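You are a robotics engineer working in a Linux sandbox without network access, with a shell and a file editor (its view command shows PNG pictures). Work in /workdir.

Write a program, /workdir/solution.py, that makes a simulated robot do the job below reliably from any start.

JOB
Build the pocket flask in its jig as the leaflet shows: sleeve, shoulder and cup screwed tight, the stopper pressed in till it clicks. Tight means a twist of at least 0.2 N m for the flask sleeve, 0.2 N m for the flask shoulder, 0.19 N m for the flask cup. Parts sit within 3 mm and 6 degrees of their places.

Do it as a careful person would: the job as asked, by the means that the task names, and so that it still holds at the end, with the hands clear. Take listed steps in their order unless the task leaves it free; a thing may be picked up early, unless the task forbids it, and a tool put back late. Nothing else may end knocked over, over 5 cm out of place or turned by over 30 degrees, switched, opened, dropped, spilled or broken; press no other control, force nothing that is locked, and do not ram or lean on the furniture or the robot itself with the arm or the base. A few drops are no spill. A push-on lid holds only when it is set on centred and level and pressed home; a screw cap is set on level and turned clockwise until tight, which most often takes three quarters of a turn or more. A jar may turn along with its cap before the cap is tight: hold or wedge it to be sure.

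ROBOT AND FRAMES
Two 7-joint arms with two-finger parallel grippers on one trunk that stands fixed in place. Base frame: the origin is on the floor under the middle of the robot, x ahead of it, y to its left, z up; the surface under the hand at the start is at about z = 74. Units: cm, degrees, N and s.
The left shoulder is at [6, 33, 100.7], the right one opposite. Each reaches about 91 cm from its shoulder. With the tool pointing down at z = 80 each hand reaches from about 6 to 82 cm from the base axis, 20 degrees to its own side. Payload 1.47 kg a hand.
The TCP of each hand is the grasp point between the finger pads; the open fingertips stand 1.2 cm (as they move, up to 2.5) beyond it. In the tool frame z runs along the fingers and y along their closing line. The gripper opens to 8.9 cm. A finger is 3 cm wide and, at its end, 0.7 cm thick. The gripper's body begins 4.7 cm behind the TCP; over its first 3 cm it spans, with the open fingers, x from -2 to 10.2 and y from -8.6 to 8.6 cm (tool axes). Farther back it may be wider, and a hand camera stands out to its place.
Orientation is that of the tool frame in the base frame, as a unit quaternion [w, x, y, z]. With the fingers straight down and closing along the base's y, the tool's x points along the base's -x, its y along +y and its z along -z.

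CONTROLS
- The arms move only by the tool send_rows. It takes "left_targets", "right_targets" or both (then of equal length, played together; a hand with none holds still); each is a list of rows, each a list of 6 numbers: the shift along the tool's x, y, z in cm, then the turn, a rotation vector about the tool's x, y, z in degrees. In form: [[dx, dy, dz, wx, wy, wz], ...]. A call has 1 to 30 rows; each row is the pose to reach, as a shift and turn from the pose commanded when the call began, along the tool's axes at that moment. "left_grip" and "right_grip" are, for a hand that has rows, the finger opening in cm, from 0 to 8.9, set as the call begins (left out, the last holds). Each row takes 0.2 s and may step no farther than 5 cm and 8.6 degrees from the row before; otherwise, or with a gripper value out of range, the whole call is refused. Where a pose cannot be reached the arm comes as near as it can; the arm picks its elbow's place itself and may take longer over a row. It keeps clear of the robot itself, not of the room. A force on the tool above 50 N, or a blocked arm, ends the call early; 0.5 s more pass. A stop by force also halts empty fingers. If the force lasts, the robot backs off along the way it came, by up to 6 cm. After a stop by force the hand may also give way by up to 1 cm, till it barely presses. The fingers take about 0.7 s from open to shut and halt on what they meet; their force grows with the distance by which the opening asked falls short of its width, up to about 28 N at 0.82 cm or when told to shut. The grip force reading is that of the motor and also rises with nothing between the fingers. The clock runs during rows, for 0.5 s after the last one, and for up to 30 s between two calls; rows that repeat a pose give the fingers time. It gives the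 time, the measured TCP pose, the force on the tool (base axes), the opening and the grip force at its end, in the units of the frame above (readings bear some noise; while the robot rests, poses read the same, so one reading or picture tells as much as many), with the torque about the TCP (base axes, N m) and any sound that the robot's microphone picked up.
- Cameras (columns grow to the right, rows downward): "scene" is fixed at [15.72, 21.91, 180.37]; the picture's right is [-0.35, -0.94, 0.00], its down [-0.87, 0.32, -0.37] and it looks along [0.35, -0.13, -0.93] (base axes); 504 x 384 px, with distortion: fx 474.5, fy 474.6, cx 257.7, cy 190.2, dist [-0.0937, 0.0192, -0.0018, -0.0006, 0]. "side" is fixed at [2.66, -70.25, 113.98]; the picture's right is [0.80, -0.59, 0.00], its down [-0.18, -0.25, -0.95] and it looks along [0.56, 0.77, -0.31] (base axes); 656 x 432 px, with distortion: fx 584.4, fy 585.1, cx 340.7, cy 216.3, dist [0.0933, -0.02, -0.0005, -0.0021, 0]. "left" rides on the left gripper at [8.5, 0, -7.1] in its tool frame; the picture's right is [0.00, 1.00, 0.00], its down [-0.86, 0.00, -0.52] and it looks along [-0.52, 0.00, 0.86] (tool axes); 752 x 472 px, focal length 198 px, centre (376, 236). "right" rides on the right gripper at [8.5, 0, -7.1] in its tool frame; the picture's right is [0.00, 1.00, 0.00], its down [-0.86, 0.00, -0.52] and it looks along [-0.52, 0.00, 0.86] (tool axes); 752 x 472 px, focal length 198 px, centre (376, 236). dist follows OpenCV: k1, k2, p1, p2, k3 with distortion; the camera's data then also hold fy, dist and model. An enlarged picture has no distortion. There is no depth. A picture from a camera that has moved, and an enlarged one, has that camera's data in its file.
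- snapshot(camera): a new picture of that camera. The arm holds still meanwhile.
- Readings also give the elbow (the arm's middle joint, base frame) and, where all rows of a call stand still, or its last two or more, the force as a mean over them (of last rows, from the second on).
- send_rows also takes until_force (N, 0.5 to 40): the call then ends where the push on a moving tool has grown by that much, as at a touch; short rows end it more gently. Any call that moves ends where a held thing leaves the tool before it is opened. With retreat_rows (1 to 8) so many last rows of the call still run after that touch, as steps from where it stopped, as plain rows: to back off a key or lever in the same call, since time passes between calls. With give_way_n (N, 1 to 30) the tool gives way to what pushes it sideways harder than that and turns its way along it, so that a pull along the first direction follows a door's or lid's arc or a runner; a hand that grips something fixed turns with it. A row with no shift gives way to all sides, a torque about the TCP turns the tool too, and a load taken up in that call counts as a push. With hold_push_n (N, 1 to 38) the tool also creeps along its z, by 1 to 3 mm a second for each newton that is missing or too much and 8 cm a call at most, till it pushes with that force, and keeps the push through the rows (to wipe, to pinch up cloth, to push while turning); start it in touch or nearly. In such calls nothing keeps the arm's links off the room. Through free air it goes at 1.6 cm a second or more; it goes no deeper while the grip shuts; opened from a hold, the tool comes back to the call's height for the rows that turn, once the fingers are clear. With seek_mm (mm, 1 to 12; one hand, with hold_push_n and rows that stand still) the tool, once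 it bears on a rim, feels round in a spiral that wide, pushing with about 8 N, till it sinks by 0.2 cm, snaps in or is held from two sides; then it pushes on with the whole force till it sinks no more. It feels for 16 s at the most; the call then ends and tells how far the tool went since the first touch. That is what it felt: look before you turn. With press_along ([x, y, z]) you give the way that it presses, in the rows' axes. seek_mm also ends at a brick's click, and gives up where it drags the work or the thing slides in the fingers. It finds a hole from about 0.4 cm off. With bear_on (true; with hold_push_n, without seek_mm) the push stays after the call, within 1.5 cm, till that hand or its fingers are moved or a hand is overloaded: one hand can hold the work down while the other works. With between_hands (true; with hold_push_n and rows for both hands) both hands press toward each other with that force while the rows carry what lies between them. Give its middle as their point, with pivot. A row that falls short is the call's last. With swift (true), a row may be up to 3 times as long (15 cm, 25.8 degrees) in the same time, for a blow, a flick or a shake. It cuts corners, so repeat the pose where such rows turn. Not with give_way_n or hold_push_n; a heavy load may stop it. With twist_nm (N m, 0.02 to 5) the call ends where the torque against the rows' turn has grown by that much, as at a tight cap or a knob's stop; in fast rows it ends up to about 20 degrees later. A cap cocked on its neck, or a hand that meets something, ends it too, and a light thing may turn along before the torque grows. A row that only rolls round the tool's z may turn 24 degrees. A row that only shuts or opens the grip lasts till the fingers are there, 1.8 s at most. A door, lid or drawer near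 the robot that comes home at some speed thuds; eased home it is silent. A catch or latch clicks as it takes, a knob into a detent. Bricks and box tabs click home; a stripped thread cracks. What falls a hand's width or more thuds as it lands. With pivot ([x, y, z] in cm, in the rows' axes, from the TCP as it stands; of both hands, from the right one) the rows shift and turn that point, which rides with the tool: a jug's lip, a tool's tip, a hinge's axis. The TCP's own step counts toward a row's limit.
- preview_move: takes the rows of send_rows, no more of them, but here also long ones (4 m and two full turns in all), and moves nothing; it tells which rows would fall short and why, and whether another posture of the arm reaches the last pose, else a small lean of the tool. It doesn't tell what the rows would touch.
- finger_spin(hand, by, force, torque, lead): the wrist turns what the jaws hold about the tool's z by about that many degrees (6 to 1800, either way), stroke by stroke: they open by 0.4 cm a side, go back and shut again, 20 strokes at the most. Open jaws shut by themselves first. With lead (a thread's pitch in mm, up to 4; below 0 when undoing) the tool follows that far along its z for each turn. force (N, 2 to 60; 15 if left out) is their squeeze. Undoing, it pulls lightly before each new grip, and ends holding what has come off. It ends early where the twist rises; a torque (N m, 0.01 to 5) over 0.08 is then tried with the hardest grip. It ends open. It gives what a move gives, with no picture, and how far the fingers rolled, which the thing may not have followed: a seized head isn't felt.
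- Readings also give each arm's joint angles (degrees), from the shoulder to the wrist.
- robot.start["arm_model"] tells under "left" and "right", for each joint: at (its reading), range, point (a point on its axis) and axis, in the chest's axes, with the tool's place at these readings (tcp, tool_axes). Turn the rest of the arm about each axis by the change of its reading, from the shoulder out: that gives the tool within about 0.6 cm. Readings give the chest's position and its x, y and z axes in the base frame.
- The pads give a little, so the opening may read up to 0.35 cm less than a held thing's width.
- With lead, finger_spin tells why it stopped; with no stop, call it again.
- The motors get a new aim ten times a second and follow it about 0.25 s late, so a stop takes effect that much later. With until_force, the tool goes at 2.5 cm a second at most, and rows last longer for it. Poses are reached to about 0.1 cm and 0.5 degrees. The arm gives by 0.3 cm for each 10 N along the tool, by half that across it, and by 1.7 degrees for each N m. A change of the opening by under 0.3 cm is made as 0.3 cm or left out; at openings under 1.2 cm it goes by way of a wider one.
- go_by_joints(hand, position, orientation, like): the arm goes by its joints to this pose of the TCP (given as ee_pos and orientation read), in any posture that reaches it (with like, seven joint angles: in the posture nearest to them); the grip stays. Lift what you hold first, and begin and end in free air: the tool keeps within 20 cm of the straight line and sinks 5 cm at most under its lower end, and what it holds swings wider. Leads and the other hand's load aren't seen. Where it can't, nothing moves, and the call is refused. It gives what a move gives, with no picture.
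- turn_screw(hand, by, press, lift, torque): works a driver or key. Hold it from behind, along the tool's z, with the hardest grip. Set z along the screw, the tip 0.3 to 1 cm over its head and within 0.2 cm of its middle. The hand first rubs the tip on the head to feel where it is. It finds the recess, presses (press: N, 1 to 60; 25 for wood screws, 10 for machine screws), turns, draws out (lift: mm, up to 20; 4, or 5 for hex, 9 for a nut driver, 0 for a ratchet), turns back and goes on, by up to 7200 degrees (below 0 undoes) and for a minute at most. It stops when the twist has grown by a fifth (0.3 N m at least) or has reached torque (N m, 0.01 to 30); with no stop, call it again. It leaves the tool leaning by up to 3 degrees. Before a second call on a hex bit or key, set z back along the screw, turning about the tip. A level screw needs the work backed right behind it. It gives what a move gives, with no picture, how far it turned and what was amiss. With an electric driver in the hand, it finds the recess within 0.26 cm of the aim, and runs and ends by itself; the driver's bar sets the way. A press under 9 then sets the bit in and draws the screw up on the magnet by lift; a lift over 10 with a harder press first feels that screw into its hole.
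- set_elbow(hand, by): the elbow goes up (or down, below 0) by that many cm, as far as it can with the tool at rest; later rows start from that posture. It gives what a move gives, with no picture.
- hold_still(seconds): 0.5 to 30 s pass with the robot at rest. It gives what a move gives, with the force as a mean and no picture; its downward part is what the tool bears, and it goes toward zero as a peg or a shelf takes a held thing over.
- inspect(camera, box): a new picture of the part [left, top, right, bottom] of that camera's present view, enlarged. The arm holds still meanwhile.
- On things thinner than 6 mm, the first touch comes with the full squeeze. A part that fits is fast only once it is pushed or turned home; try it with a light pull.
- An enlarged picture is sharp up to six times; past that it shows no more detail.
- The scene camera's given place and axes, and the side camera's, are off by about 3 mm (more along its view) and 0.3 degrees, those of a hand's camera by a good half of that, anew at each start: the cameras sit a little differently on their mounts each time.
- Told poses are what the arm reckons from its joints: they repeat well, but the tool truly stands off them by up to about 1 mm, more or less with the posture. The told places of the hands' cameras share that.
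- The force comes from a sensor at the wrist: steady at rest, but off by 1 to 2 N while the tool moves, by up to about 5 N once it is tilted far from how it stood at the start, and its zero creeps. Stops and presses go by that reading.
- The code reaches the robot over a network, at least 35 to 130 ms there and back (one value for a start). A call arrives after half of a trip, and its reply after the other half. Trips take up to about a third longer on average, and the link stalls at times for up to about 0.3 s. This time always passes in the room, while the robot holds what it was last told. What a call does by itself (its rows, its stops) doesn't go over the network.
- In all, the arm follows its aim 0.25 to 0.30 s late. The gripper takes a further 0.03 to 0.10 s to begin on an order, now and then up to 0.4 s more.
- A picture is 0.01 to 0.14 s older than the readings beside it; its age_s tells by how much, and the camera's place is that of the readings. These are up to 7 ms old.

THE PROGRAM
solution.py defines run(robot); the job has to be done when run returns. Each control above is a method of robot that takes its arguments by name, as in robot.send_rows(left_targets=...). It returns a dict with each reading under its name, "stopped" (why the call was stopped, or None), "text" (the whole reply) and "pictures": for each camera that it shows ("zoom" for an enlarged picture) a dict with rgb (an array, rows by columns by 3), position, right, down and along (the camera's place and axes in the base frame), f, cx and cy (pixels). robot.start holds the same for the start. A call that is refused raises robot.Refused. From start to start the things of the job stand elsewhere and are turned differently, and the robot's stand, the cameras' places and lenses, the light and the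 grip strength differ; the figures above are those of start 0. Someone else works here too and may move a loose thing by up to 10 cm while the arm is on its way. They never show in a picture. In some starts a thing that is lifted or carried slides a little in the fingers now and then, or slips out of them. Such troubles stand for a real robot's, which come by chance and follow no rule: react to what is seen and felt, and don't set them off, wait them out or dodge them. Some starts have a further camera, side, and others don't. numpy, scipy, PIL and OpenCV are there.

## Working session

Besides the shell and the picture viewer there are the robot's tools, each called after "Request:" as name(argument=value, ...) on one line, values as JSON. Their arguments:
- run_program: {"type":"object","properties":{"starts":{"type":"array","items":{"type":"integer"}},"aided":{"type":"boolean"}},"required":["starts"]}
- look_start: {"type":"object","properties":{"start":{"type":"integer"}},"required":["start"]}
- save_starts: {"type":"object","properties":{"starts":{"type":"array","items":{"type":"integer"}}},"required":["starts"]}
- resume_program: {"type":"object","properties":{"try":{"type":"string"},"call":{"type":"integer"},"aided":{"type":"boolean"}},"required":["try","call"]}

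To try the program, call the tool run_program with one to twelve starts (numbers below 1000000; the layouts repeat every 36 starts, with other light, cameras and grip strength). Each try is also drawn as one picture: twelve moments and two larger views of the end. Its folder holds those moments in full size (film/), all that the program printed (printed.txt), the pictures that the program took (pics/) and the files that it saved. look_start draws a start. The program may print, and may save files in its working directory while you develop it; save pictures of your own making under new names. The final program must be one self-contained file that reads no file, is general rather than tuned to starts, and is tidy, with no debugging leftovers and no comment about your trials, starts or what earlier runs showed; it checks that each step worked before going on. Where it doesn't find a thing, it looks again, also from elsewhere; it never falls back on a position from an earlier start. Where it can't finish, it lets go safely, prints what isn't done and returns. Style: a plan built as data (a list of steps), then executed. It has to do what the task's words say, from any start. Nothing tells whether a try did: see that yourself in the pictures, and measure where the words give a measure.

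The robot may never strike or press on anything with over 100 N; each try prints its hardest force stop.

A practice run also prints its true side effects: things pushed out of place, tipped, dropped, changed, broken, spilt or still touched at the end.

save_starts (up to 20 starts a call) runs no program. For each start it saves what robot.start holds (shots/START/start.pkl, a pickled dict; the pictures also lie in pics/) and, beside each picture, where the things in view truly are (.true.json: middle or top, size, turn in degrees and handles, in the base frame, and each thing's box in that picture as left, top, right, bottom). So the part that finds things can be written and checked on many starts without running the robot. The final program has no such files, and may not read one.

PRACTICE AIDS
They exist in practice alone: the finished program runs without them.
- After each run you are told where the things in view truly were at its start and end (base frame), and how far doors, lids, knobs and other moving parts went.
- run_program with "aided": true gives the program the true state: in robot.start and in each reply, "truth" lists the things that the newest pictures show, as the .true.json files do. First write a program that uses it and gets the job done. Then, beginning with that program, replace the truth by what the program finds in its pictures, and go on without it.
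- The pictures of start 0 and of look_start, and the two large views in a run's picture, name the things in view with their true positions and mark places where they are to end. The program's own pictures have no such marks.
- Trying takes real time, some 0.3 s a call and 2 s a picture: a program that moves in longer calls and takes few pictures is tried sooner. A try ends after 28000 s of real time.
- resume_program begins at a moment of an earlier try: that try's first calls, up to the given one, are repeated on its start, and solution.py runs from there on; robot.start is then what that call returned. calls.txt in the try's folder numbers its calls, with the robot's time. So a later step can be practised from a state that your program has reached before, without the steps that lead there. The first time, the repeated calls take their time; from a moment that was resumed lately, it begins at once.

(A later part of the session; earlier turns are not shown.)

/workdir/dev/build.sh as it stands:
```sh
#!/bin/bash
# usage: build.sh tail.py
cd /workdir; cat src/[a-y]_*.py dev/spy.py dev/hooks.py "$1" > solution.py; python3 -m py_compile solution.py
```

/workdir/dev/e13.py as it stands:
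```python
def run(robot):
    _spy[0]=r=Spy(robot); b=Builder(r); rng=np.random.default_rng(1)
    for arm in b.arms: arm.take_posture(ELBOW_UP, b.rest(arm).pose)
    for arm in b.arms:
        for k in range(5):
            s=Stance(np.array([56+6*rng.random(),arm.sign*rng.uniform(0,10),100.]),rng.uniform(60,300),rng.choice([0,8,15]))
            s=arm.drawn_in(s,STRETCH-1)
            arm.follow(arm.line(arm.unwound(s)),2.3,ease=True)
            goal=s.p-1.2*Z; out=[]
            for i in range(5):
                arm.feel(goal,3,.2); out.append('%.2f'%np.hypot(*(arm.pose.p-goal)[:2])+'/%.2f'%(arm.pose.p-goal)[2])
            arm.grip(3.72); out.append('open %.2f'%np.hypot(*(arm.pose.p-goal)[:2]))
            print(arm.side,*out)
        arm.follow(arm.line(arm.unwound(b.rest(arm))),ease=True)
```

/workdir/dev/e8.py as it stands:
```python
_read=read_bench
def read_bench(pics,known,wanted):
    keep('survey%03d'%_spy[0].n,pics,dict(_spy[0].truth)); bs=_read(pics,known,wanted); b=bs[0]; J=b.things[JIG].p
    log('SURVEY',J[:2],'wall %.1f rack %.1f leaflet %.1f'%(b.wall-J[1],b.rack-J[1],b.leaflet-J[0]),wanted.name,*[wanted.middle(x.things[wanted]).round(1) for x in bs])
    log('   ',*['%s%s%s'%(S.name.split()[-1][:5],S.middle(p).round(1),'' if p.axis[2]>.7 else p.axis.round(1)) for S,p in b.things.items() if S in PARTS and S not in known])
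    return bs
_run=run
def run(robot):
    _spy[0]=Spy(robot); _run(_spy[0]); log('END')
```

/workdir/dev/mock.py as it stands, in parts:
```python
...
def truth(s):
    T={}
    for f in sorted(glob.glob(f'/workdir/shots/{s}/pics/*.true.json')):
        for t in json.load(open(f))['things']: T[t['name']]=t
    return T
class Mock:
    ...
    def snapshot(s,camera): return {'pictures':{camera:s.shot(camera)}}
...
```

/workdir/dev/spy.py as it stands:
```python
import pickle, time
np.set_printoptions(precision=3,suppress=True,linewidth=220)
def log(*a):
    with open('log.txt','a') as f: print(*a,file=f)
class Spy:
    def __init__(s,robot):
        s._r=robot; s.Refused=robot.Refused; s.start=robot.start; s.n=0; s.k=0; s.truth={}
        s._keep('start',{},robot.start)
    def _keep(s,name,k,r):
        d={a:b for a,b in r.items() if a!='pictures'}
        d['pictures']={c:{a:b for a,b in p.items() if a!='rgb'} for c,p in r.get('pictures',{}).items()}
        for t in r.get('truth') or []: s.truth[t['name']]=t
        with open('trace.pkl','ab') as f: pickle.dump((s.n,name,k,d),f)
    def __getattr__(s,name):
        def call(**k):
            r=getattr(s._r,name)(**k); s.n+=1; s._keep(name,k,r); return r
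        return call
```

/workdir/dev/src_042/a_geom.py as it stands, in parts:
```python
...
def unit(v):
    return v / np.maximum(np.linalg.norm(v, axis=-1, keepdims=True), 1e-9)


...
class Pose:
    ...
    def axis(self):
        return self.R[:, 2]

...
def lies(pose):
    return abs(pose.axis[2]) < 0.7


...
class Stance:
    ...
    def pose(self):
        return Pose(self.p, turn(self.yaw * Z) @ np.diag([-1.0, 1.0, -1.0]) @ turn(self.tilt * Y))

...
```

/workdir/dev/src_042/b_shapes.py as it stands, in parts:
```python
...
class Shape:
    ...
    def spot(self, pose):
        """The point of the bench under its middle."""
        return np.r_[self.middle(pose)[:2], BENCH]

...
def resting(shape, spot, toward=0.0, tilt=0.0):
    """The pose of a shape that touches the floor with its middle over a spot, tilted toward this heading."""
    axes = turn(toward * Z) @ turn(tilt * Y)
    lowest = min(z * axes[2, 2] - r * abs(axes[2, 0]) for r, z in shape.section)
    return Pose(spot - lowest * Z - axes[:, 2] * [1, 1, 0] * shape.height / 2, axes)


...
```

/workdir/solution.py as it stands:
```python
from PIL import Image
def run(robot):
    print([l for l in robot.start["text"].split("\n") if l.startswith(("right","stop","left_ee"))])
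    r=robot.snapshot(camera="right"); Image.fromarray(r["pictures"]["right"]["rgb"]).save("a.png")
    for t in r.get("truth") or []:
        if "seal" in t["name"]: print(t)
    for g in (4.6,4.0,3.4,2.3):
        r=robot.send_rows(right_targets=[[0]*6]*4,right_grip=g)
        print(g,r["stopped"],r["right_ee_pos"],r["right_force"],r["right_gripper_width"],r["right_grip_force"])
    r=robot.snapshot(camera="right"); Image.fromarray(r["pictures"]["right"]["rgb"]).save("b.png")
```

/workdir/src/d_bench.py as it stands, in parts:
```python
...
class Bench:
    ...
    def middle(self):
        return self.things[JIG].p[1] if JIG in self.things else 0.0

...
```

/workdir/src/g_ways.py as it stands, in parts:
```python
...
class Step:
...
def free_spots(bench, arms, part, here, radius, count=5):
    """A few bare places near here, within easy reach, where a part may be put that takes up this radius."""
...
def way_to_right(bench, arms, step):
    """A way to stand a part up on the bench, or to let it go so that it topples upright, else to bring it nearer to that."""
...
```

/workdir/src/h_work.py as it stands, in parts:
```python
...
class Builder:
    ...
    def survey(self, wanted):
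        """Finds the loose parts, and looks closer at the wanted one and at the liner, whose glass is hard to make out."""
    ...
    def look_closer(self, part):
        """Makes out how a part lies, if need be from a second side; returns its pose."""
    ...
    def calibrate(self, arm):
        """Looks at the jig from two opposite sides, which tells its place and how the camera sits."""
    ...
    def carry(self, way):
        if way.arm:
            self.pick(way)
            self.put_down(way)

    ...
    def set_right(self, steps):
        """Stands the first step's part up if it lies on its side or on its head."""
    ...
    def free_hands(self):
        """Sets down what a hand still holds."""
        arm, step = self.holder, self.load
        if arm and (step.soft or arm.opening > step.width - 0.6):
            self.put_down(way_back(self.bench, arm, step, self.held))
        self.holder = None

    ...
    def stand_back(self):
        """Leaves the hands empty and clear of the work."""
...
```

```bash
cd /workdir/dev && tail -n +8 e13.py | cut -c1-230 | head -40; echo ----; tail -n +1 e11.py | cut -c1-200 | head -30
```

```text
            arm.follow(arm.line(arm.unwound(s)),2.3,ease=True)
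            goal=s.p-1.2*Z; out=[]
            for i in range(5):
                arm.feel(goal,3,.2); out.append('%.2f'%np.hypot(*(arm.pose.p-goal)[:2])+'/%.2f'%(arm.pose.p-goal)[2])
            arm.grip(3.72); out.append('open %.2f'%np.hypot(*(arm.pose.p-goal)[:2]))
            print(arm.side,*out)
        arm.follow(arm.line(arm.unwound(b.rest(arm))),ease=True)
----
ARM_MODEL={'left': {'at': [72.78, -36.84, -54.56, 126.43, -29.73, 78.58, -149.07], 'range': [[-175.0, 175.0], [-116.0, 118.0], [-175.0, 175.0], [-3.0, 181.0], [-175.0, 175.0], [-95.0, 178.0], [-175.0,

def resumed(robot,J,mounts,built):
    r=_spy[0]=Spy(robot); r.start=dict(robot.start); r.start['arm_model']=ARM_MODEL; r.start.setdefault('pictures',{})
    s=Builder(r); J=np.array(J,float); s.bench=Bench({JIG:Pose(J)},J[1]+54,J[1]-49,J[0]+21)
    for a,m in zip(s.arms,mounts): a.axis=J; a.mount=CAMERA_AT+m
    for st in PLAN[:built]: s.bench.things[st.part]=Pose(J+st.seat*Z); s.built.append(st.part)
    return s
def tru(s,name,tag=''):
    s.robot.snapshot(camera='scene'); t=s.robot.truth[name]; s.note('T',tag,t['centre'],'tilt',t['tilt'],t['size'])

def run(robot):
    global SQUEEZE
    s=resumed(robot,[61.62,8.947,74],[np.zeros(3)]*2,6); arm=s.arms[0]; s.bench.flat=None
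    for sq,hold in [(0.9,.2),(1.3,.2),(0.9,.2),(1.3,.2),(1.7,.2),(0.9,.1),(0.6,.2),(1.7,.2)]:
        SQUEEZE=sq; step=replace(PLAN[6],hold=hold)
        s.robot.snapshot(camera='scene'); c=s.robot.truth['neck seal']['centre']; s.bench.things[SEAL]=Pose(np.array([c[0],c[1],74.]))
        way=Way(0,step,arm,0,130,130,Pose(np.array([55.06,26.59,74.])))
        try:
            s.pick(way); arm.look(); t=s.robot.truth['neck seal']; s.note('SQ',sq,hold,'lifted',t['centre'],t['tilt'],t['size'],arm.pose.p)
            st=arm.stance; arm.move(st.shifted(6*Z)); arm.move(st.shifted(6*Z+6*X)); arm.move(st.shifted(6*Z),st); arm.look(); t=s.robot.truth['neck seal']; s.note('SQ moved',t['centre'],t['tilt'])
            s.put_down(way)
        except Trouble as e: s.note('TROUBLE',e); s.holder=None
```

```bash
cd /workdir && cat > dev/e16.py <<'E'
# practice only: lays parts on their side, moves them by their ends, stands them up
_choose=choose_way; _F=dict(force=False)
def choose_way(bench,arms,step,*a,**k):
    w=_choose(bench,arms,step,*a,**k)
    if _F['force'] and not step.endwise: w.cost+=40
    return w
def tru(s,S,tag):
    s.robot.snapshot(camera='scene'); t=s.robot.truth.get(S.name); s.note('T',S.name,tag,t['centre'],'tilt',t['tilt'],'yaw',t['yaw'])
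class Wide(Step):
    def leans(s,pose): return [-30,-36,-42,45,50] if pose.axis[2]>.7 and s.part.flat else Step.leans(s,pose)
def run(robot):
    r=_spy[0]=Spy(robot); s=Builder(r); s.survey(FOOT)
    for arm in s.arms[::-1]: s.calibrate(arm)
    rng=np.random.default_rng(int(abs(robot.start['left_ee_pos'][0])*1000))
    for k in [7,9,10,11,rng.choice([0,1,2]),6,4]:
        st=PLAN[k]; S=st.part
        try:
            if S not in s.bench.things or not s.trusted: s.survey(S)
            step=Wide(**{**st.__dict__,'wall':0.,'soft':S in(CUSHION,SEAL),'fallen':True})
            goals=[resting(S,p+S.flat*h*Z,a,110 if S.flat else S.lying) for p in free_spots(s.bench,s.arms,S,S.spot(s.bench.things[S]),5,8) for a in range(0,360,20) for h in ((1,2) if S.flat else (0,))]
            w=choose_way(s.bench,s.arms,step,goals)
            if not w.arm: s.note('SKIP',S.name); continue
            s.carry(w); tru(s,S,'laid')
            if S.flat: s.bench.things[S]=resting(S,S.spot(w.goal)+.8*S.radius*unit(w.goal.axis*[-1,-1,0]),0,180)
            s.look_closer(S)
            if lies(s.bench.things[S]) and not S.flat:
                _F['force']=True; w=way_to_right(s.bench,s.arms,replace(st,wall=0.,soft=step.soft,fallen=True)); _F['force']=False
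                if w.arm and w.step.endwise:
                    s.carry(w); tru(s,S,'endwise, meant %s'%S.middle(w.goal).round(1)); s.look_closer(S)
            s.set_right([st]+[x for x in PLAN if x is not st]); tru(s,S,'righted')
        except SETBACKS as e:
            s.note('TROUBLE',S.name,e); _F['force']=False
            try: s.free_hands()
            except SETBACKS as e: s.note('TROUBLE2',e); s.holder=None
            tru(s,S,'after trouble'); s.trusted=False
    s.stand_back()
E
cat dev/e8.py dev/e16.py > /tmp/tail.py; dev/build.sh /tmp/tail.py
```

```text
(no output)
```

Request:
run_program(starts=[3,9,13,20], aided=true)

```text
start 3: the program ran to its end; ended at 760 s after 270 calls; force stops 0; side effects: none; picture: runs/047_start3/film.png
truly, at the start (base frame, cm): flask foot middle [40.0, 16.2, 75.6], turned 71.0 degrees; foot spring middle [45.6, -36.6, 74.8], turned 47.0 degrees; liner cushion middle [38.1, 37.3, 75.1], turned 91.0 degrees; slim glass liner middle [59.2, 26.4, 80.2], turned -76.0 degrees; spacer ring middle [64.3, 9.0, 74.6], turned -17.0 degrees; neck seal middle [36.8, -18.3, 74.4], turned -48.0 degrees; carrying ring middle [57.5, -25.6, 76.3], turned -90.0 degrees; inner beaker middle [39.4, -10.4, 75.3], turned 53.0 degrees; flask sleeve middle [44.1, 28.5, 76.9], turned -7.0 degrees; flask shoulder middle [34.7, -27.7, 76.0], turned -88.0 degrees; flask stopper middle [46.5, -25.5, 75.3], turned -134.0 degrees; flask cup middle [48.8, -14.8, 76.0], turned 105.0 degrees; test flask middle [59.5, -55.0, 83.9], turned -90.0 degrees; temperature probe middle [48.7, -51.4, 74.7], turned 0.0 degrees; leaflet middle [82.1, 8.3, 87.3], turned -92.0 degrees; temperature probe middle [40.7, -51.4, 74.7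], turned 0.0 degrees
truly, at the end (base frame, cm): flask foot middle [45.7, 16.7, 76.9], turned 143.0 degrees; foot spring middle [45.6, -36.6, 74.8], turned 47.0 degrees; liner cushion middle [38.1, 37.3, 75.1], turned 91.0 degrees; slim glass liner middle [59.2, 26.4, 80.2], turned -76.0 degrees; spacer ring middle [37.1, 6.9, 74.6], turned -2.0 degrees; neck seal middle [41.6, -21.3, 74.4], turned -132.0 degrees; carrying ring middle [57.5, -25.6, 76.3], turned -90.0 degrees; inner beaker middle [39.4, -10.4, 75.3], turned 53.0 degrees; flask sleeve middle [44.1, 28.5, 76.9], turned -7.0 degrees; flask shoulder middle [34.7, -27.7, 76.0], turned -88.0 degrees; flask stopper middle [46.5, -25.5, 75.3], turned -134.0 degrees; flask cup middle [68.6, -27.3, 76.8], turned -10.0 degrees; test flask middle [59.5, -55.0, 83.9], turned -90.0 degrees; temperature probe middle [48.7, -51.4, 74.7], turned 0.0 degrees; temperature probe middle [40.7, -51.4, 74.7], turned 0.0 degrees; temperature probe middle [44.7, -52.6, 74.7], turned 0.0 degrees

start 9: the program ran to its end; ended at 577 s after 199 calls; force stops 0; side effects: none; picture: runs/047_start9/film.png
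truly, at the start (base frame, cm): flask foot middle [50.1, 14.9, 75.6], turned 10.0 degrees; foot spring middle [38.2, -3.2, 74.8], turned 94.0 degrees; liner cushion middle [72.6, 9.0, 75.1], turned -88.0 degrees; slim glass liner middle [54.6, 29.3, 80.2], turned 107.0 degrees; spacer ring middle [58.3, 40.3, 74.6], turned 16.0 degrees; neck seal middle [43.8, -1.0, 74.4], turned -179.0 degrees; carrying ring middle [62.5, -20.6, 76.3], turned -90.0 degrees; inner beaker middle [52.6, -7.7, 75.3], turned -97.0 degrees; flask sleeve middle [42.7, 31.2, 76.9], turned 88.0 degrees; flask shoulder middle [64.3, -4.1, 76.0], turned 73.0 degrees; flask stopper middle [45.1, -12.2, 75.3], turned -94.0 degrees; flask cup middle [39.5, 9.4, 76.0], turned 125.0 degrees
truly, at the end (base frame, cm): flask foot middle [50.1, 14.9, 75.6], turned 10.0 degrees; foot spring middle [38.2, -3.2, 74.8], turned 94.0 degrees; liner cushion middle [72.6, 9.0, 75.1], turned -88.0 degrees; slim glass liner middle [54.6, 29.3, 80.2], turned 107.0 degrees; spacer ring middle [70.0, 36.6, 74.6], turned -140.0 degrees; neck seal middle [53.0, -13.5, 74.4], turned 43.0 degrees; carrying ring middle [62.5, -20.6, 76.3], turned -90.0 degrees; inner beaker middle [52.6, -7.7, 75.3], turned -97.0 degrees; flask sleeve middle [42.7, 31.2, 76.9], turned 88.0 degrees; flask shoulder middle [64.3, -4.1, 76.0], turned 73.0 degrees; flask stopper middle [45.1, -12.2, 75.3], turned -94.0 degrees; flask cup middle [40.5, 7.9, 76.0], turned 144.0 degrees; temperature probe middle [45.7, -46.4, 74.7], turned 0.0 degrees; test flask middle [64.5, -50.0, 83.9], turned -90.0 degrees; temperature probe middle [53.7, -46.4, 74.7], turned 0.0 degrees; temperature probe middle [49.7, -47.6, 74.7], turned 0.0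 degrees

start 13: the program ran to its end; ended at 544 s after 180 calls; force stops 0; side effects: none; picture: runs/047_start13/film.png
truly, at the start (base frame, cm): flask foot middle [34.5, 23.9, 75.6], turned 100.0 degrees; foot spring middle [47.5, -18.7, 74.8], turned 83.0 degrees; liner cushion middle [59.6, 13.2, 75.1], turned 78.0 degrees; slim glass liner middle [64.8, -7.4, 80.2], turned -37.0 degrees; spacer ring middle [36.7, 13.5, 74.6], turned 67.0 degrees; neck seal middle [33.9, -11.9, 74.4], turned -166.0 degrees; carrying ring middle [57.5, -20.6, 76.3], turned -90.0 degrees; inner beaker middle [41.8, -32.8, 75.3], turned -107.0 degrees; flask sleeve middle [50.7, 30.4, 76.9], turned 19.0 degrees; flask shoulder middle [51.4, -5.9, 76.0], turned -54.0 degrees; flask stopper middle [41.3, -6.8, 75.3], turned 94.0 degrees; flask cup middle [64.2, 2.3, 76.0], turned 134.0 degrees; test flask middle [59.5, -50.0, 83.9], turned -90.0 degrees; leaflet middle [81.8, 1.9, 87.3], turned -95.0 degrees; temperature probe middle [40.7, -46.4, 74.7], turned 0.0 degrees
truly, at the end (base frame, cm): flask foot middle [34.5, 23.9, 75.6], turned 100.0 degrees; foot spring middle [47.5, -18.7, 74.8], turned 83.0 degrees; liner cushion middle [59.6, 13.2, 75.1], turned 78.0 degrees; slim glass liner middle [64.8, -7.4, 80.2], turned -37.0 degrees; spacer ring middle [45.2, 16.6, 74.6], turned -148.0 degrees; neck seal middle [61.5, -38.0, 74.4], turned 23.0 degrees; carrying ring middle [57.5, -20.6, 76.3], turned -90.0 degrees; inner beaker middle [41.8, -32.8, 75.3], turned -107.0 degrees; flask sleeve middle [50.7, 30.4, 76.9], turned 19.0 degrees; flask shoulder middle [51.4, -5.9, 76.0], turned -54.0 degrees; flask stopper middle [41.3, -6.8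, 75.3], turned 94.0 degrees; flask cup middle [55.6, 42.0, 76.0], turned 71.0 degrees; test flask middle [59.5, -50.0, 83.9], turned -90.0 degrees; temperature probe middle [48.7, -46.4, 74.7], turned 0.0 degrees; temperature probe middle [40.7, -46.4, 74.7], turned 0.0 degrees; temperature probe middle [44.7, -47.6, 74.7], turned 0.0 degrees

start 20: the program ran to its end; ended at 553 s after 191 calls; force stops 0; side effects: none; picture: runs/047_start20/film.png
truly, at the start (base frame, cm): flask foot middle [53.6, 17.1, 75.6], turned -92.0 degrees; foot spring middle [74.1, -10.9, 74.8], turned 140.0 degrees; liner cushion middle [65.3, -10.4, 75.1], turned 15.0 degrees; slim glass liner middle [43.7, -4.7, 80.2], turned -4.0 degrees; spacer ring middle [74.9, 13.8, 74.6], turned -87.0 degrees; neck seal middle [60.2, 9.1, 74.4], turned 162.0 degrees; carrying ring middle [67.5, -25.6, 76.3], turned -90.0 degrees; inner beaker middle [45.4, -23.0, 75.3], turned 44.0 degrees; flask sleeve middle [42.4, 25.2, 76.9], turned -56.0 degrees; flask shoulder middle [71.2, 2.3, 76.0], turned 55.0 degrees; flask stopper middle [56.3, -17.2, 75.3], turned -44.0 degrees; flask cup middle [62.5, -35.2, 76.0], turned 43.0 degrees; temperature probe middle [50.7, -51.4, 74.7], turned 0.0 degrees; temperature probe middle [58.7, -51.4, 74.7], turned 0.0 degrees; test flask middle [69.5, -55.0, 83.9], turned -90.0 degrees; temperature probe middle [54.7, -52.6, 74.7], turned 0.0 degrees
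truly, at the end (base frame, cm): flask foot middle [53.6, 17.1, 75.6], turned -92.0 degrees; foot spring middle [74.1, -10.9, 74.8], turned 140.0 degrees; liner cushion middle [65.3, -10.4, 75.1], turned 15.0 degrees; slim glass liner middle [43.7, -4.7, 80.2], turned -4.0 degrees; spacer ring middle [62.5, 29.4, 74.6], turned -158.0 degrees; neck seal middle [54.2, 28.8, 74.4], turned -9.0 degrees; carrying ring middle [67.5, -25.6, 76.3], turned -90.0 degrees; inner beaker middle [45.4, -23.0, 75.3], turned 44.0 degrees; flask sleeve middle [42.4, 25.2, 76.9], turned -56.0 degrees; flask shoulder middle [71.2, 2.3, 76.0], turned 55.0 degrees; flask stopper middle [56.3, -17.2, 75.3], turned -44.0 degrees; flask cup middle [53.5, -33.3, 76.0], turned 42.0 degrees; temperature probe middle [42.7, -51.4, 74.7], turned 0.0 degrees; temperature probe middle [50.7, -51.4, 74.7], turned 0.0 degrees; temperature probe middle [46.7, -52.6, 74.7], turned 0.0 degrees; temperature probe middle [54.7, -52.6, 74.7], turned 0.0 degrees
```

```bash
cd /workdir; for d in runs/047_*; do echo $d; grep -E " T |SKIP|TROUBLE|way |grip" $d/log.txt | cut -c1-170; done
```

```text
runs/047_start13
 [58 167s] SKIP flask shoulder
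 [58 167s] SKIP flask stopper
 [58 167s] SKIP inner beaker
 [58 167s] way flask cup left [   9.649  -22.     260.    -100.   ] [65.844 32.009 76.73 ]
 [64 184s] grip 5.48 27.0 [0.28 0.41 0.43]
 [73 200s] T flask cup laid [65.8, 30.0, 76.8] tilt 90 yaw 170.0
 [76 211s] way flask cup left [  20.651    0.    -190.219 -191.901] [67.909 21.997 76.73 ]
 [82 235s] grip 4.0 22.6 [-0.06 -0.01  0.66]
 [90 248s] T flask cup endwise, meant [67.5 20.  76.7] [66.5, 20.2, 76.8] tilt 90 yaw 167.0
 [92 253s] way flask cup left [   2.735  -41.    -103.233  180.   ] [55.496 42.04  74.   ]
 [99 282s] grip 5.55 23.6 [-1.07 -0.19  1.42]
 [110 309s] T flask cup righted [55.6, 42.0, 76.0] tilt 0 yaw 71.0
 [110 309s] SKIP foot spring
 [110 309s] way neck seal right [ 30.759 -42.    140.    140.   ] [35.82  -2.232 78.012]
 [118 341s] grip 2.4 2.2 [1.12 0.17 1.23]
 [127 358s] T neck seal laid [37.2, -0.7, 75.8] tilt 90 yaw -130.0
 [132 380s] way neck seal right [  4.391  55.    319.541  70.   ] [ 61.496 -37.96   74.   ]
 [139 413s] grip 2.4 3.1 [-0.62  0.32  2.14]
 [154 458s] T neck seal righted [61.5, -38.0, 74.4] tilt 0 yaw 23.0
 [154 458s] way spacer ring left [  12.879  -42.     220.    -100.   ] [45.594 20.595 78.753]
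 [161 487s] grip 5.2 28.0 [0.   0.67 1.47]
 [169 503s] T spacer ring laid [45.2, 16.6, 74.6] tilt 180 yaw -148.0
 [177 531s] TROUBLE spacer ring the spacer ring does not show where it was looked for
 [178 531s] T spacer ring after trouble [45.2, 16.6, 74.6] tilt 180 yaw -148.0
runs/047_start20
 [54 165s] SKIP flask shoulder
 [54 165s] SKIP flask stopper
 [54 165s] SKIP inner beaker
 [54 165s] way flask cup right [  9.088 -22.    280.     60.   ] [ 54.522 -44.74   76.73 ]
 [58 186s] TROUBLE flask cup the flask cup does not show where it was looked for
 [59 186s] T flask cup after trouble [53.5, -33.3, 76.0] tilt 0 yaw 42.0
 [100 300s] SKIP foot spring
 [100 300s] way neck seal left [ 31.155 -42.     50.    -60.   ] [53.311 31.358 78.012]
 [107 329s] grip 2.39 2.6 [-0.73 -0.49  2.52]
 [118 355s] T neck seal laid [54.2, 28.8, 74.4] tilt 180 yaw -9.0
 [126 382s] TROUBLE neck seal the neck seal does not show where it was looked for
 [127 382s] T neck seal after trouble [54.2, 28.8, 74.4] tilt 180 yaw -9.0
 [163 475s] way spacer ring left [  13.784  -42.      30.    -100.   ] [63.62  33.547 78.753]
 [169 489s] grip 5.21 24.8 [-0.31 -0.66  0.32]
 [180 514s] T spacer ring laid [62.5, 29.4, 74.6] tilt 180 yaw -158.0
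 [188 541s] TROUBLE spacer ring the spacer ring does not show where it was looked for
 [189 541s] T spacer ring after trouble [62.5, 29.4, 74.6] tilt 180 yaw -158.0
runs/047_start3
 [54 154s] SKIP flask shoulder
 [54 154s] SKIP flask stopper
 [54 154s] SKIP inner beaker
 [54 154s] way flask cup right [  8.421 -22.    150.     80.   ] [ 63.108 -40.966  76.73 ]
 [61 184s] grip 5.58 24.4 [ 0.38  0.4  -0.05]
 [70 202s] T flask cup laid [63.9, -39.0, 76.8] tilt 90 yaw -10.0
 [72 206s] way flask cup right [ 20.629   0.    170.321 170.57 ] [ 67.128 -28.97   76.73 ]
 [78 233s] grip 4.01 23.8 [-0.01  0.37 -0.03]
 [86 246s] T flask cup endwise, meant [ 67.5 -27.   76.7] [68.6, -27.3, 76.8] tilt 90 yaw -10.0
 [88 250s] way flask cup right [ 20.988   8.    170.506 170.57 ] [ 67.128 -28.97   76.73 ]
 [91 263s] TROUBLE flask cup it lies otherwise than it seemed to
 [92 263s] T flask cup after trouble [68.6, -27.3, 76.8] tilt 90 yaw -10.0
 [132 368s] way flask foot left [  18.538  -22.     210.    -120.   ] [36.256  6.389 76.88 ]
 [139 392s] grip 5.75 26.9 [-0.29 -0.2  -0.06]
 [147 407s] T flask foot laid [35.2, 5.2, 76.9] tilt 90 yaw 150.0
 [150 418s] way flask foot left [  20.523    0.    -209.733 -217.082] [46.42 18.28 76.88]
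 [156 446s] grip 3.16 23.3 [-0.51 -0.33 -0.08]
 [164 458s] T flask foot endwise, meant [45.5 17.  76.9] [45.7, 16.7, 76.9] tilt 90 yaw 143.0
 [167 466s] way flask foot left [   3.482  -62.    -127.174 -135.88 ] [39.923 13.456 75.009]
 [171 486s] TROUBLE flask foot it lies otherwise than it seemed to
 [172 486s] T flask foot after trouble [45.7, 16.7, 76.9] tilt 90 yaw 143.0
 [209 590s] way neck seal right [ 30.963 -42.    170.    120.   ] [ 45.667 -17.363  78.012]
 [215 607s] grip 2.41 2.5 [0.81 1.22 1.97]
 [224 625s] T neck seal laid [44.4, -17.7, 75.8] tilt 90 yaw -147.0
 [226 630s] way neck seal right [  4.634 -62.    123.543 123.689] [ 41.557 -21.149  74.752]
 [231 648s] grip 2.35 2.7 [-0.13  1.04  2.12]
 [243 669s] T neck seal righted [41.6, -21.3, 74.4] tilt 0 yaw -132.0
 [243 669s] way spacer ring left [  12.963  -42.     270.    -100.   ] [37.554 11.558 78.753]
 [251 704s] grip 5.2 22.8 [-0.12 -0.18 -0.22]
 [260 723s] T spacer ring laid [37.1, 6.9, 74.6] tilt 180 yaw -2.0
 [268 750s] TROUBLE spacer ring the spacer ring does not show where it was looked for
 [269 750s] T spacer ring after trouble [37.1, 6.9, 74.6] tilt 180 yaw -2.0
runs/047_start9
 [53 151s] SKIP flask shoulder
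 [53 151s] SKIP flask stopper
 [53 151s] SKIP inner beaker
 [53 151s] way flask cup right [  9.45 -22.   120.    80.  ] [ 50.155 -32.051  76.73 ]
 [61 185s] grip 5.52 23.6 [ 0.22 -0.49  0.17]
 [70 203s] T flask cup laid [48.5, -29.6, 76.8] tilt 90 yaw -13.0
 [72 207s] way flask cup right [ 20.506   0.    167.685 168.753] [ 50.112 -32.043  76.73 ]
 [78 231s] grip 4.0 22.6 [ 0.68 -0.69  0.25]
 [86 243s] T flask cup endwise, meant [ 50.5 -30.1  76.7] [52.7, -30.6, 76.8] tilt 90 yaw 169.0
 [88 248s] way flask cup right [  2.745  48.    259.18  320.   ] [40.502  7.919 74.   ]
 [95 276s] grip 5.55 24.5 [ 0.3  -0.75 -0.2 ]
 [108 312s] T flask cup righted [40.5, 7.9, 76.0] tilt 0 yaw 144.0
 [108 312s] SKIP foot spring
 [108 312s] way neck seal right [ 30.791 -42.    320.     80.   ] [ 52.429 -16.498  78.012]
 [115 342s] grip 2.4 3.4 [0.23 0.11 1.53]
 [126 368s] T neck seal laid [53.0, -13.5, 74.4] tilt 180 yaw 43.0
 [129 374s] way neck seal right [ 4.292 55.    77.959 80.   ] [ 62.502 -38.081  74.   ]
 [131 383s] TROUBLE neck seal it lies otherwise than it seemed to
 [132 383s] T neck seal after trouble [53.0, -13.5, 74.4] tilt 180 yaw 43.0
 [171 488s] way spacer ring left [  11.525  -42.     150.    -100.   ] [70.6   40.474 78.753]
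 [177 509s] grip 5.24 23.4 [-1.15 -0.35 -0.32]
 [188 533s] T spacer ring laid [70.0, 36.6, 74.6] tilt 180 yaw -140.0
 [196 564s] TROUBLE spacer ring the spacer ring does not show where it was looked for
 [197 564s] T spacer ring after trouble [70.0, 36.6, 74.6] tilt 180 yaw -140.0
```

```bash
cd /workdir; ls; ls dev src; cat dev/final.sh; wc -l src/*.py; diff -rq src dev/src_042
```

```text
__pycache__
dev
m.png
m2.png
m_a.png
pics
runs
shots
show_truth.py
solution.py
src
src_bak_ctx
start0
dev:
a1.py
a2.py
a3.py
a4.py
base0.py
build.sh
c1.py
cal.py
cal2.py
col.py
e1.py
e10.py
e11.py
e12.py
e13.py
e14.py
e15.py
e16.py
e2.py
e3.py
e4.py
e5.py
e6.py
e7.py
e8.py
e9.py
ed.py
el.py
ends.py
err.py
final.sh
fit0.py
fit1.py
g1.py
g2.py
h1.py
h2.py
hooks.py
j1.py
kin.py
l1.py
l2.py
lib.py
m1.py
m11.py
m12.py
m2.png
m2.py
m29.py
m3.py
mc.py
mock.py
mock_extra.py
mont.py
notes.py
ov.py
p1.py
pa.py
prof.py
r1.py
r16.py
r2.py
r3.py
r4.py
r5.py
res.py
res2.py
rz.py
s1.py
s2.py
s3.py
s4.py
s5.py
sk.py
sk2.py
sl.py
solution_042.py
spy.py
src_042
sv.py
t1.py
t2.py
t3.py
t4.py
t5.py
t6.py
t7.py
t8.py
t9.py
tr.py
tr2.py
v1.py
v10.py
v11.py
v12.py
v13.py
v2.py
v3.py
v4.py
v5.py
v6.py
v7.py
v8.py
v9.py
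ws.py
x1.py
x2.py
x3.py
x4.py
x5.py
x6.py
zz.py

src:
a_geom.py
b_shapes.py
c_fit.py
d_bench.py
e_survey.py
f_arm.py
g_ways.py
h_work.py
#!/bin/bash
# the clean program: no notes, no peeks
cd /workdir; python3 - <<'P'
import glob,re
parts=[open(f).read().strip('\n') for f in sorted(glob.glob('/workdir/src/[a-y]_*.py'))]
text='\n\n\n'.join(parts)+'\n'
text=''.join(l for l in text.splitlines(True) if not re.match(r'\s*self\.(note|peek)\(',l))
open('/workdir/solution.py','w').write(text)
P
python3 -m py_compile solution.py; python3 -m pyflakes solution.py 2>/dev/null; wc solution.py
  113 src/a_geom.py
  203 src/b_shapes.py
  224 src/c_fit.py
  105 src/d_bench.py
  197 src/e_survey.py
  232 src/f_arm.py
  273 src/g_ways.py
  584 src/h_work.py
 1931 total
Files src/d_bench.py and dev/src_042/d_bench.py differ
Files src/g_ways.py and dev/src_042/g_ways.py differ
Files src/h_work.py and dev/src_042/h_work.py differ
```

```bash
cd /workdir; diff -ru dev/src_042 src | head -300
```

```text
diff -ru dev/src_042/d_bench.py src/d_bench.py
--- dev/src_042/d_bench.py	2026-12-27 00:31:41.360812553 +0000
+++ src/d_bench.py	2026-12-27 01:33:38.964988617 +0000
@@ -89,10 +89,11 @@
         points = np.array([pose(balls[:, :3]) for pose in poses])
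         x, y, z = points[..., 0], points[..., 1], points[..., 2] - BENCH
         behind, radii = balls[:, 2] < -3, balls[:, 3]     # only the fingers may touch the bench
+        over_screws = np.interp(z - PLATE, [-1, 0, 0.05, 0.6, 0.9, 100], [-6, 0, 0.3, 0.5, 1.8, 200])   # fingers sink as they shut
         gaps = [self.wall - 1 - y, np.maximum(y - self.rack, z - 21),
                 np.maximum((self.leaflet - x) * np.sin(LEAFLET_SLOPE) + z * np.cos(LEAFLET_SLOPE), z - LEAFLET_HEIGHT),
                 np.where(behind, 2 * (z - np.minimum(radii, 4.5) - 0.3) + radii, np.inf),
-                np.maximum(self.from_plates(points), np.where(behind, 2 * (z - 2 * PLATE), 6 * (z - PLATE)))]
+                np.maximum(self.from_plates(points), np.where(behind, 2 * (z - 2 * PLATE), over_screws))]
         for shape, pose in self.things.items():
             if shape not in skip:
                 gap = shape.distance(pose.inverse(points))
diff -ru dev/src_042/g_ways.py src/g_ways.py
--- dev/src_042/g_ways.py	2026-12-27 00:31:41.361002703 +0000
+++ src/g_ways.py	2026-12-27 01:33:38.961491907 +0000
@@ -36,15 +36,21 @@
     way_round: float = None  # heading of its x axis, where that matters
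     sure: tuple = (-22, 30)  # the leans of the hand with which it is seen and held well enough to be fitted
     fallen: bool = False    # it is short and has to be rolled over
+    endwise: float = 0.0    # it lies and is taken by its ends, with the hand turned by so much from its axis
 
     @property
     def width(self):
-        return self.wall or 2 * self.part.radius
+        return self.part.height if self.endwise else self.wall or 2 * self.part.radius
+
+    @property
+    def gap(self):
+        """The opening with which the fingers come down round the part."""
+        return self.width + (2.8 if self.endwise else 1.6)
 
     @property
     def offset(self):
         """How far the middle between the fingers lies from the part's axis."""
-        return self.part.radius - self.width / 2
+        return self.wall and self.part.radius - self.wall / 2
 
     @property
     def squeeze(self):
@@ -57,6 +63,9 @@
 
     def stance(self, pose, yaw, lean):
         """Where the hand stands to hold the part at this pose; lean is its tilt when the part is upright."""
+        if self.endwise:
+            stance, radius = Stance(self.part.middle(pose), yaw, lean), self.part.radius
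+            return stance.shifted((min(2.2 - radius, radius - 0.9) - tip_reach(self.width)) * stance.pose.axis)
         toward_camera = turn(yaw * Z) @ -X
         stance = Stance(np.zeros(3), yaw, wrap(lean + np.degrees(np.arctan2(-pose.axis @ toward_camera, pose.axis[2]))))
         if self.part.long:
@@ -71,7 +80,7 @@
 
     def leans(self, pose):
         """The leans with which the part may be taken from this pose."""
-        if pose.axis[2] > 0.7:
+        if pose.axis[2] > 0.7 or self.endwise:
             return [0, 8, -8, 15, -15, 22, -22, 30]
         if self.part.long:
             return [sign * lean for sign in (1, -1) for lean in range(45, 121, 10)]
@@ -79,6 +88,12 @@
             return [-89, -75, -62, -41, -34, 48, 55, 62, 75, 89]
         return [180, 165, 155, 147, 140, -135, -125, -116]
 
+    def yaws(self, pose, lean, level=0.7):
+        """The yaws at which the fingers close on the part as meant; all, if it stands at least so level."""
+        if abs(pose.axis[2]) < level:
+            return np.array([heading(pose.axis) + (self.endwise or 180 * (lean > 0))])
+        return np.arange(0, 360, 10.0)
+
 
 @dataclass
 class Way:
@@ -92,11 +107,6 @@
     goal: Pose = None
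 
 
-def yaws_for(pose, lean, level=0.7):
-    """The yaws at which the fingers close across the part's axis; all, if that stands at least so level."""
-    return np.array([heading(pose.axis) + 180 * (lean > 0)]) if abs(pose.axis[2]) < level else np.arange(0, 360, 10.0)
-
-
 def aside(stance, shift=SIGHT):
     """The stance, moved so that the camera is nearer to being over where the fingers were."""
     return stance.shifted(turn(stance.yaw * Z) @ X * shift)
@@ -118,9 +128,9 @@
 
 def pick_costs(bench, arm, step, pose, lean):
     """The yaws at which the part may be taken from this pose, and what each costs."""
-    yaws = yaws_for(pose, lean)
+    yaws = step.yaws(pose, lean)
     picks = [step.stance(pose, yaw, lean) for yaw in yaws]
-    costs = stance_costs(bench, arm, picks, step.width + 1.6, bench.stack if bench.on_jig(step.part) else [step.part], 5)
+    costs = stance_costs(bench, arm, picks, step.gap, bench.stack if bench.on_jig(step.part) else [step.part], 5)
     costs += [8 * abs(pick.pose.R[:, 1] @ pose.axis) + 0.01 * np.linalg.norm(pose.p - arm.shoulder) for pick in picks]
     if step.fallen:
         costs += np.interp(fallen_hold(step.part, lean)[1], [0.1, 0.2, 0.6], [20, 2, 0])
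@@ -136,11 +146,11 @@
     for arm, lean in product(arms, step.leans(pose)):
         yaws, first = pick_costs(bench, arm, step, pose, lean)
         first += [rate * abs(step.stance(pose, yaw, lean).tilt) + 5 * (not sure[0] <= lean <= sure[1]) for yaw in yaws]
-        ends = [(yaw, goal) for goal in goals for yaw in yaws_for(goal, lean, level=0.99)]
+        ends = [(yaw, goal) for goal in goals for yaw in step.yaws(goal, lean, level=0.99)]
         if first.min() >= best.cost or not ends:
             continue
         puts = [step.stance(goal, yaw, lean) for yaw, goal in ends]
-        second = stance_costs(bench, arm, puts, step.width + 1, [step.part, *skip], lift) + [rate * abs(put.tilt) for put in puts]
+        second = stance_costs(bench, arm, puts, step.gap - 0.6, [step.part, *skip], lift) + [rate * abs(put.tilt) for put in puts]
         turned = wrap(np.array([put.yaw for put in puts]) - yaws[:, None])
         costs = first[:, None] + second + 0.002 * np.abs(turned)
         if step.way_round is not None:
@@ -212,9 +222,13 @@
                 goal = resting(part, spot + height * Z, heading(spot - arm.shoulder) - swing * arm.sign, tilt)
                 if min([pick_costs(bench, arm, step, goal, lean)[1].min() for lean in leans], default=0) < 4:
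                     goals.append(goal)
-        for hold in part.height * np.array([0.5, 0.2, 0.8]) if part.long and tilt else [step.hold]:
-            way = choose_way(bench, arms, replace(step, hold=hold), goals)
-            best = min(best, replace(way, cost=way.cost + extra + 0.1 * abs(hold - part.height / 2)), key=lambda way: way.cost)
+        grips = [replace(step, hold=share * part.height) for share in (0.5, 0.2, 0.8)] if part.long and tilt else [step]
+        if step.fallen and lies(pose) and tilt == part.lying:
+            grips += [replace(step, hold=part.height / 2, fallen=False, endwise=side) for side in (90, -90)]
+        for grip in grips:
+            way = choose_way(bench, arms, grip, goals)
+            way.cost += extra + 0.1 * abs(grip.hold - part.height / 2)
+            best = min(best, way, key=lambda way: way.cost)
     return best
 
 
@@ -252,7 +266,7 @@
     lean = now.tilt - step.stance(pose, now.yaw, 0).tilt
     for spot in free_spots(bench, [arm], part, pose.p, np.hypot(part.radius, part.height / 2 * lies(pose))):
         goal = resting(part, spot, heading(pose.axis), part.lying if lies(pose) else 180 * (pose.axis[2] < 0))
-        cost, _, stance = easiest(bench, [arm], [step.stance(goal, yaw, lean) for yaw in yaws_for(goal, lean)], step.width + 1.2)
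+        cost, _, stance = easiest(bench, [arm], [step.stance(goal, yaw, lean) for yaw in step.yaws(goal, lean)], step.gap - 0.4)
         ways.append(Way(cost, step, arm, lean, now.yaw, stance.yaw, goal))
     return min(ways, key=lambda way: way.cost)
 
diff -ru dev/src_042/h_work.py src/h_work.py
--- dev/src_042/h_work.py	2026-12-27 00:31:41.360830623 +0000
+++ src/h_work.py	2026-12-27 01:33:38.963172637 +0000
@@ -203,14 +203,14 @@
         step, arm, part, pose = way.step, way.arm, way.step.part, self.bench.things[way.step.part]
         top, yaw, on_jig = part.top(pose), way.pick_yaw, self.bench.on_jig(part)
         self.note("way", part.name, way.arm.side, np.array([way.cost, way.lean, way.pick_yaw, way.put_yaw]), way.goal.p)
-        self.go(arm, step.stance(pose, yaw, way.lean).at_height(top + 4.5), step.width + 1.6)
+        self.go(arm, step.stance(pose, yaw, way.lean).at_height(top + 4.5), step.gap)
         if not on_jig:
             if not self.sight_loose(arm, part):
                 raise Unseen(part)
             if angle_between(self.bench.things[part].axis, pose.axis) > 30:
                 raise Trouble("it lies otherwise than it seemed to")
             pose = self.bench.things[part]
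-        stance = step.stance(pose, yaw + wrap(heading(pose.axis) - yaw, 180) * lies(pose), way.lean)
+        stance = step.stance(pose, yaw + wrap(heading(pose.axis) + step.endwise - yaw, 180) * lies(pose), way.lean)
         arm.move(stance.at_height(top + 3))
         if arm.feel(stance.p, force=4, step=0.45) and arm.pose.p[2] > stance.p[2] + 0.2:
             raise self.shun(part, stance, "the fingers met something beside it")
@@ -219,7 +219,7 @@
         arm.grip(step.width - step.squeeze)
         self.note("grip", arm.opening, arm.read("grip_force"), arm.force)
         if abs(arm.opening - step.width) > 0.4 and not step.soft:
-            arm.grip(step.width + 1.2)
+            arm.grip(step.gap - 0.4)
             raise self.shun(part, stance, "the fingers do not hold it as meant")
         if on_jig and step.twist:
             arm.call("finger_spin", by=-720, force=25, lead=-PITCH)
@@ -237,15 +237,16 @@
         part = step.part.all_round if step.fallen else step.part
         picture = arm.look(part.middle(pose), np.hypot(part.radius, part.height / 2) + 1)
         across = arm.pose.R[:, 1]
-        ahead = np.cross(across, pose.axis)
+        pivot = across * (part is not SPRING)   # its coils would also fit farther off, so it may only slide lengthwise
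+        ahead = np.cross(pivot, pose.axis)
         squash = np.eye(3) - np.outer(across, across) * step.soft * (1 - (arm.opening + 0.05) / step.width)
         pose = Pose(pose.p, squash @ pose.R)
         turns = [3 * pose.axis] * (step.way_round is not None)
         fit = refine([picture], part, pose, [0.05 * ahead, 0.1 * across, 0.02 * pose.axis], turns)
         if fit.match < 0.7:
             guess, _ = search(picture, part, pose.shifted(-0.4 * pose.axis), grid((ahead, 1.0, 0.1), (pose.axis, 1.2, 0.1)),
-                              span(18, 3)[:, None] * across)
-            slid = refine([picture], part, guess, [ahead, 0.1 * across, pose.axis], [5 * across] + turns)
+                              span(18, 3)[:, None] * pivot)
+            slid = refine([picture], part, guess, [ahead, 0.1 * across, pose.axis], [5 * pivot] + turns)
             fit = slid if slid.match > max(0.5, fit.match + 0.15) else fit
         if fit.match < 0.35:
             raise Trouble("it does not show between the fingers")
@@ -257,7 +258,7 @@
         arm, step, pose = self.holder, self.load, self.held
         if step.soft:
             arm.grip(step.width + 0.02)     # it springs back and slides down between the fingers
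-        arm.grip(step.width + 1.2)
+        arm.grip(step.gap - 0.4)
         self.holder, self.bench.things[step.part] = None, pose
         if abs(arm.stance.tilt) > 35:
             arm.move(arm.stance.shifted(2 * Z - 4 * arm.aim.axis), step=2)
@@ -418,11 +419,11 @@
     def grip_anew(self, step):
         """Lets go of the part on the jig and sets the open fingers upright round it; returns the arm that does so."""
         self.let_go()
-        rest, opening = (step.seat + step.early) * Z, step.width + 1.6
+        rest = (step.seat + step.early) * Z
         stances = [step.stance(Pose(self.jig.p + rest), yaw, 0) for yaw in range(0, 360, 10)]
-        _, arm, stance = easiest(self.bench, self.arms, stances, opening, self.bench.stack)
+        _, arm, stance = easiest(self.bench, self.arms, stances, step.gap, self.bench.stack)
         stance = stance.shifted(arm.axis - self.jig.p)
-        self.go(arm, arm.drawn_in(stance.at_height(self.bench.top + 3), STRETCH + 0.3), opening)
+        self.go(arm, arm.drawn_in(stance.at_height(self.bench.top + 3), STRETCH + 0.3), step.gap)
         arm.feel(stance.p, force=4, step=0.45)
         self.holder, self.grasp = arm, arm.pose.inverse @ Pose(arm.axis + rest)
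         return arm
```

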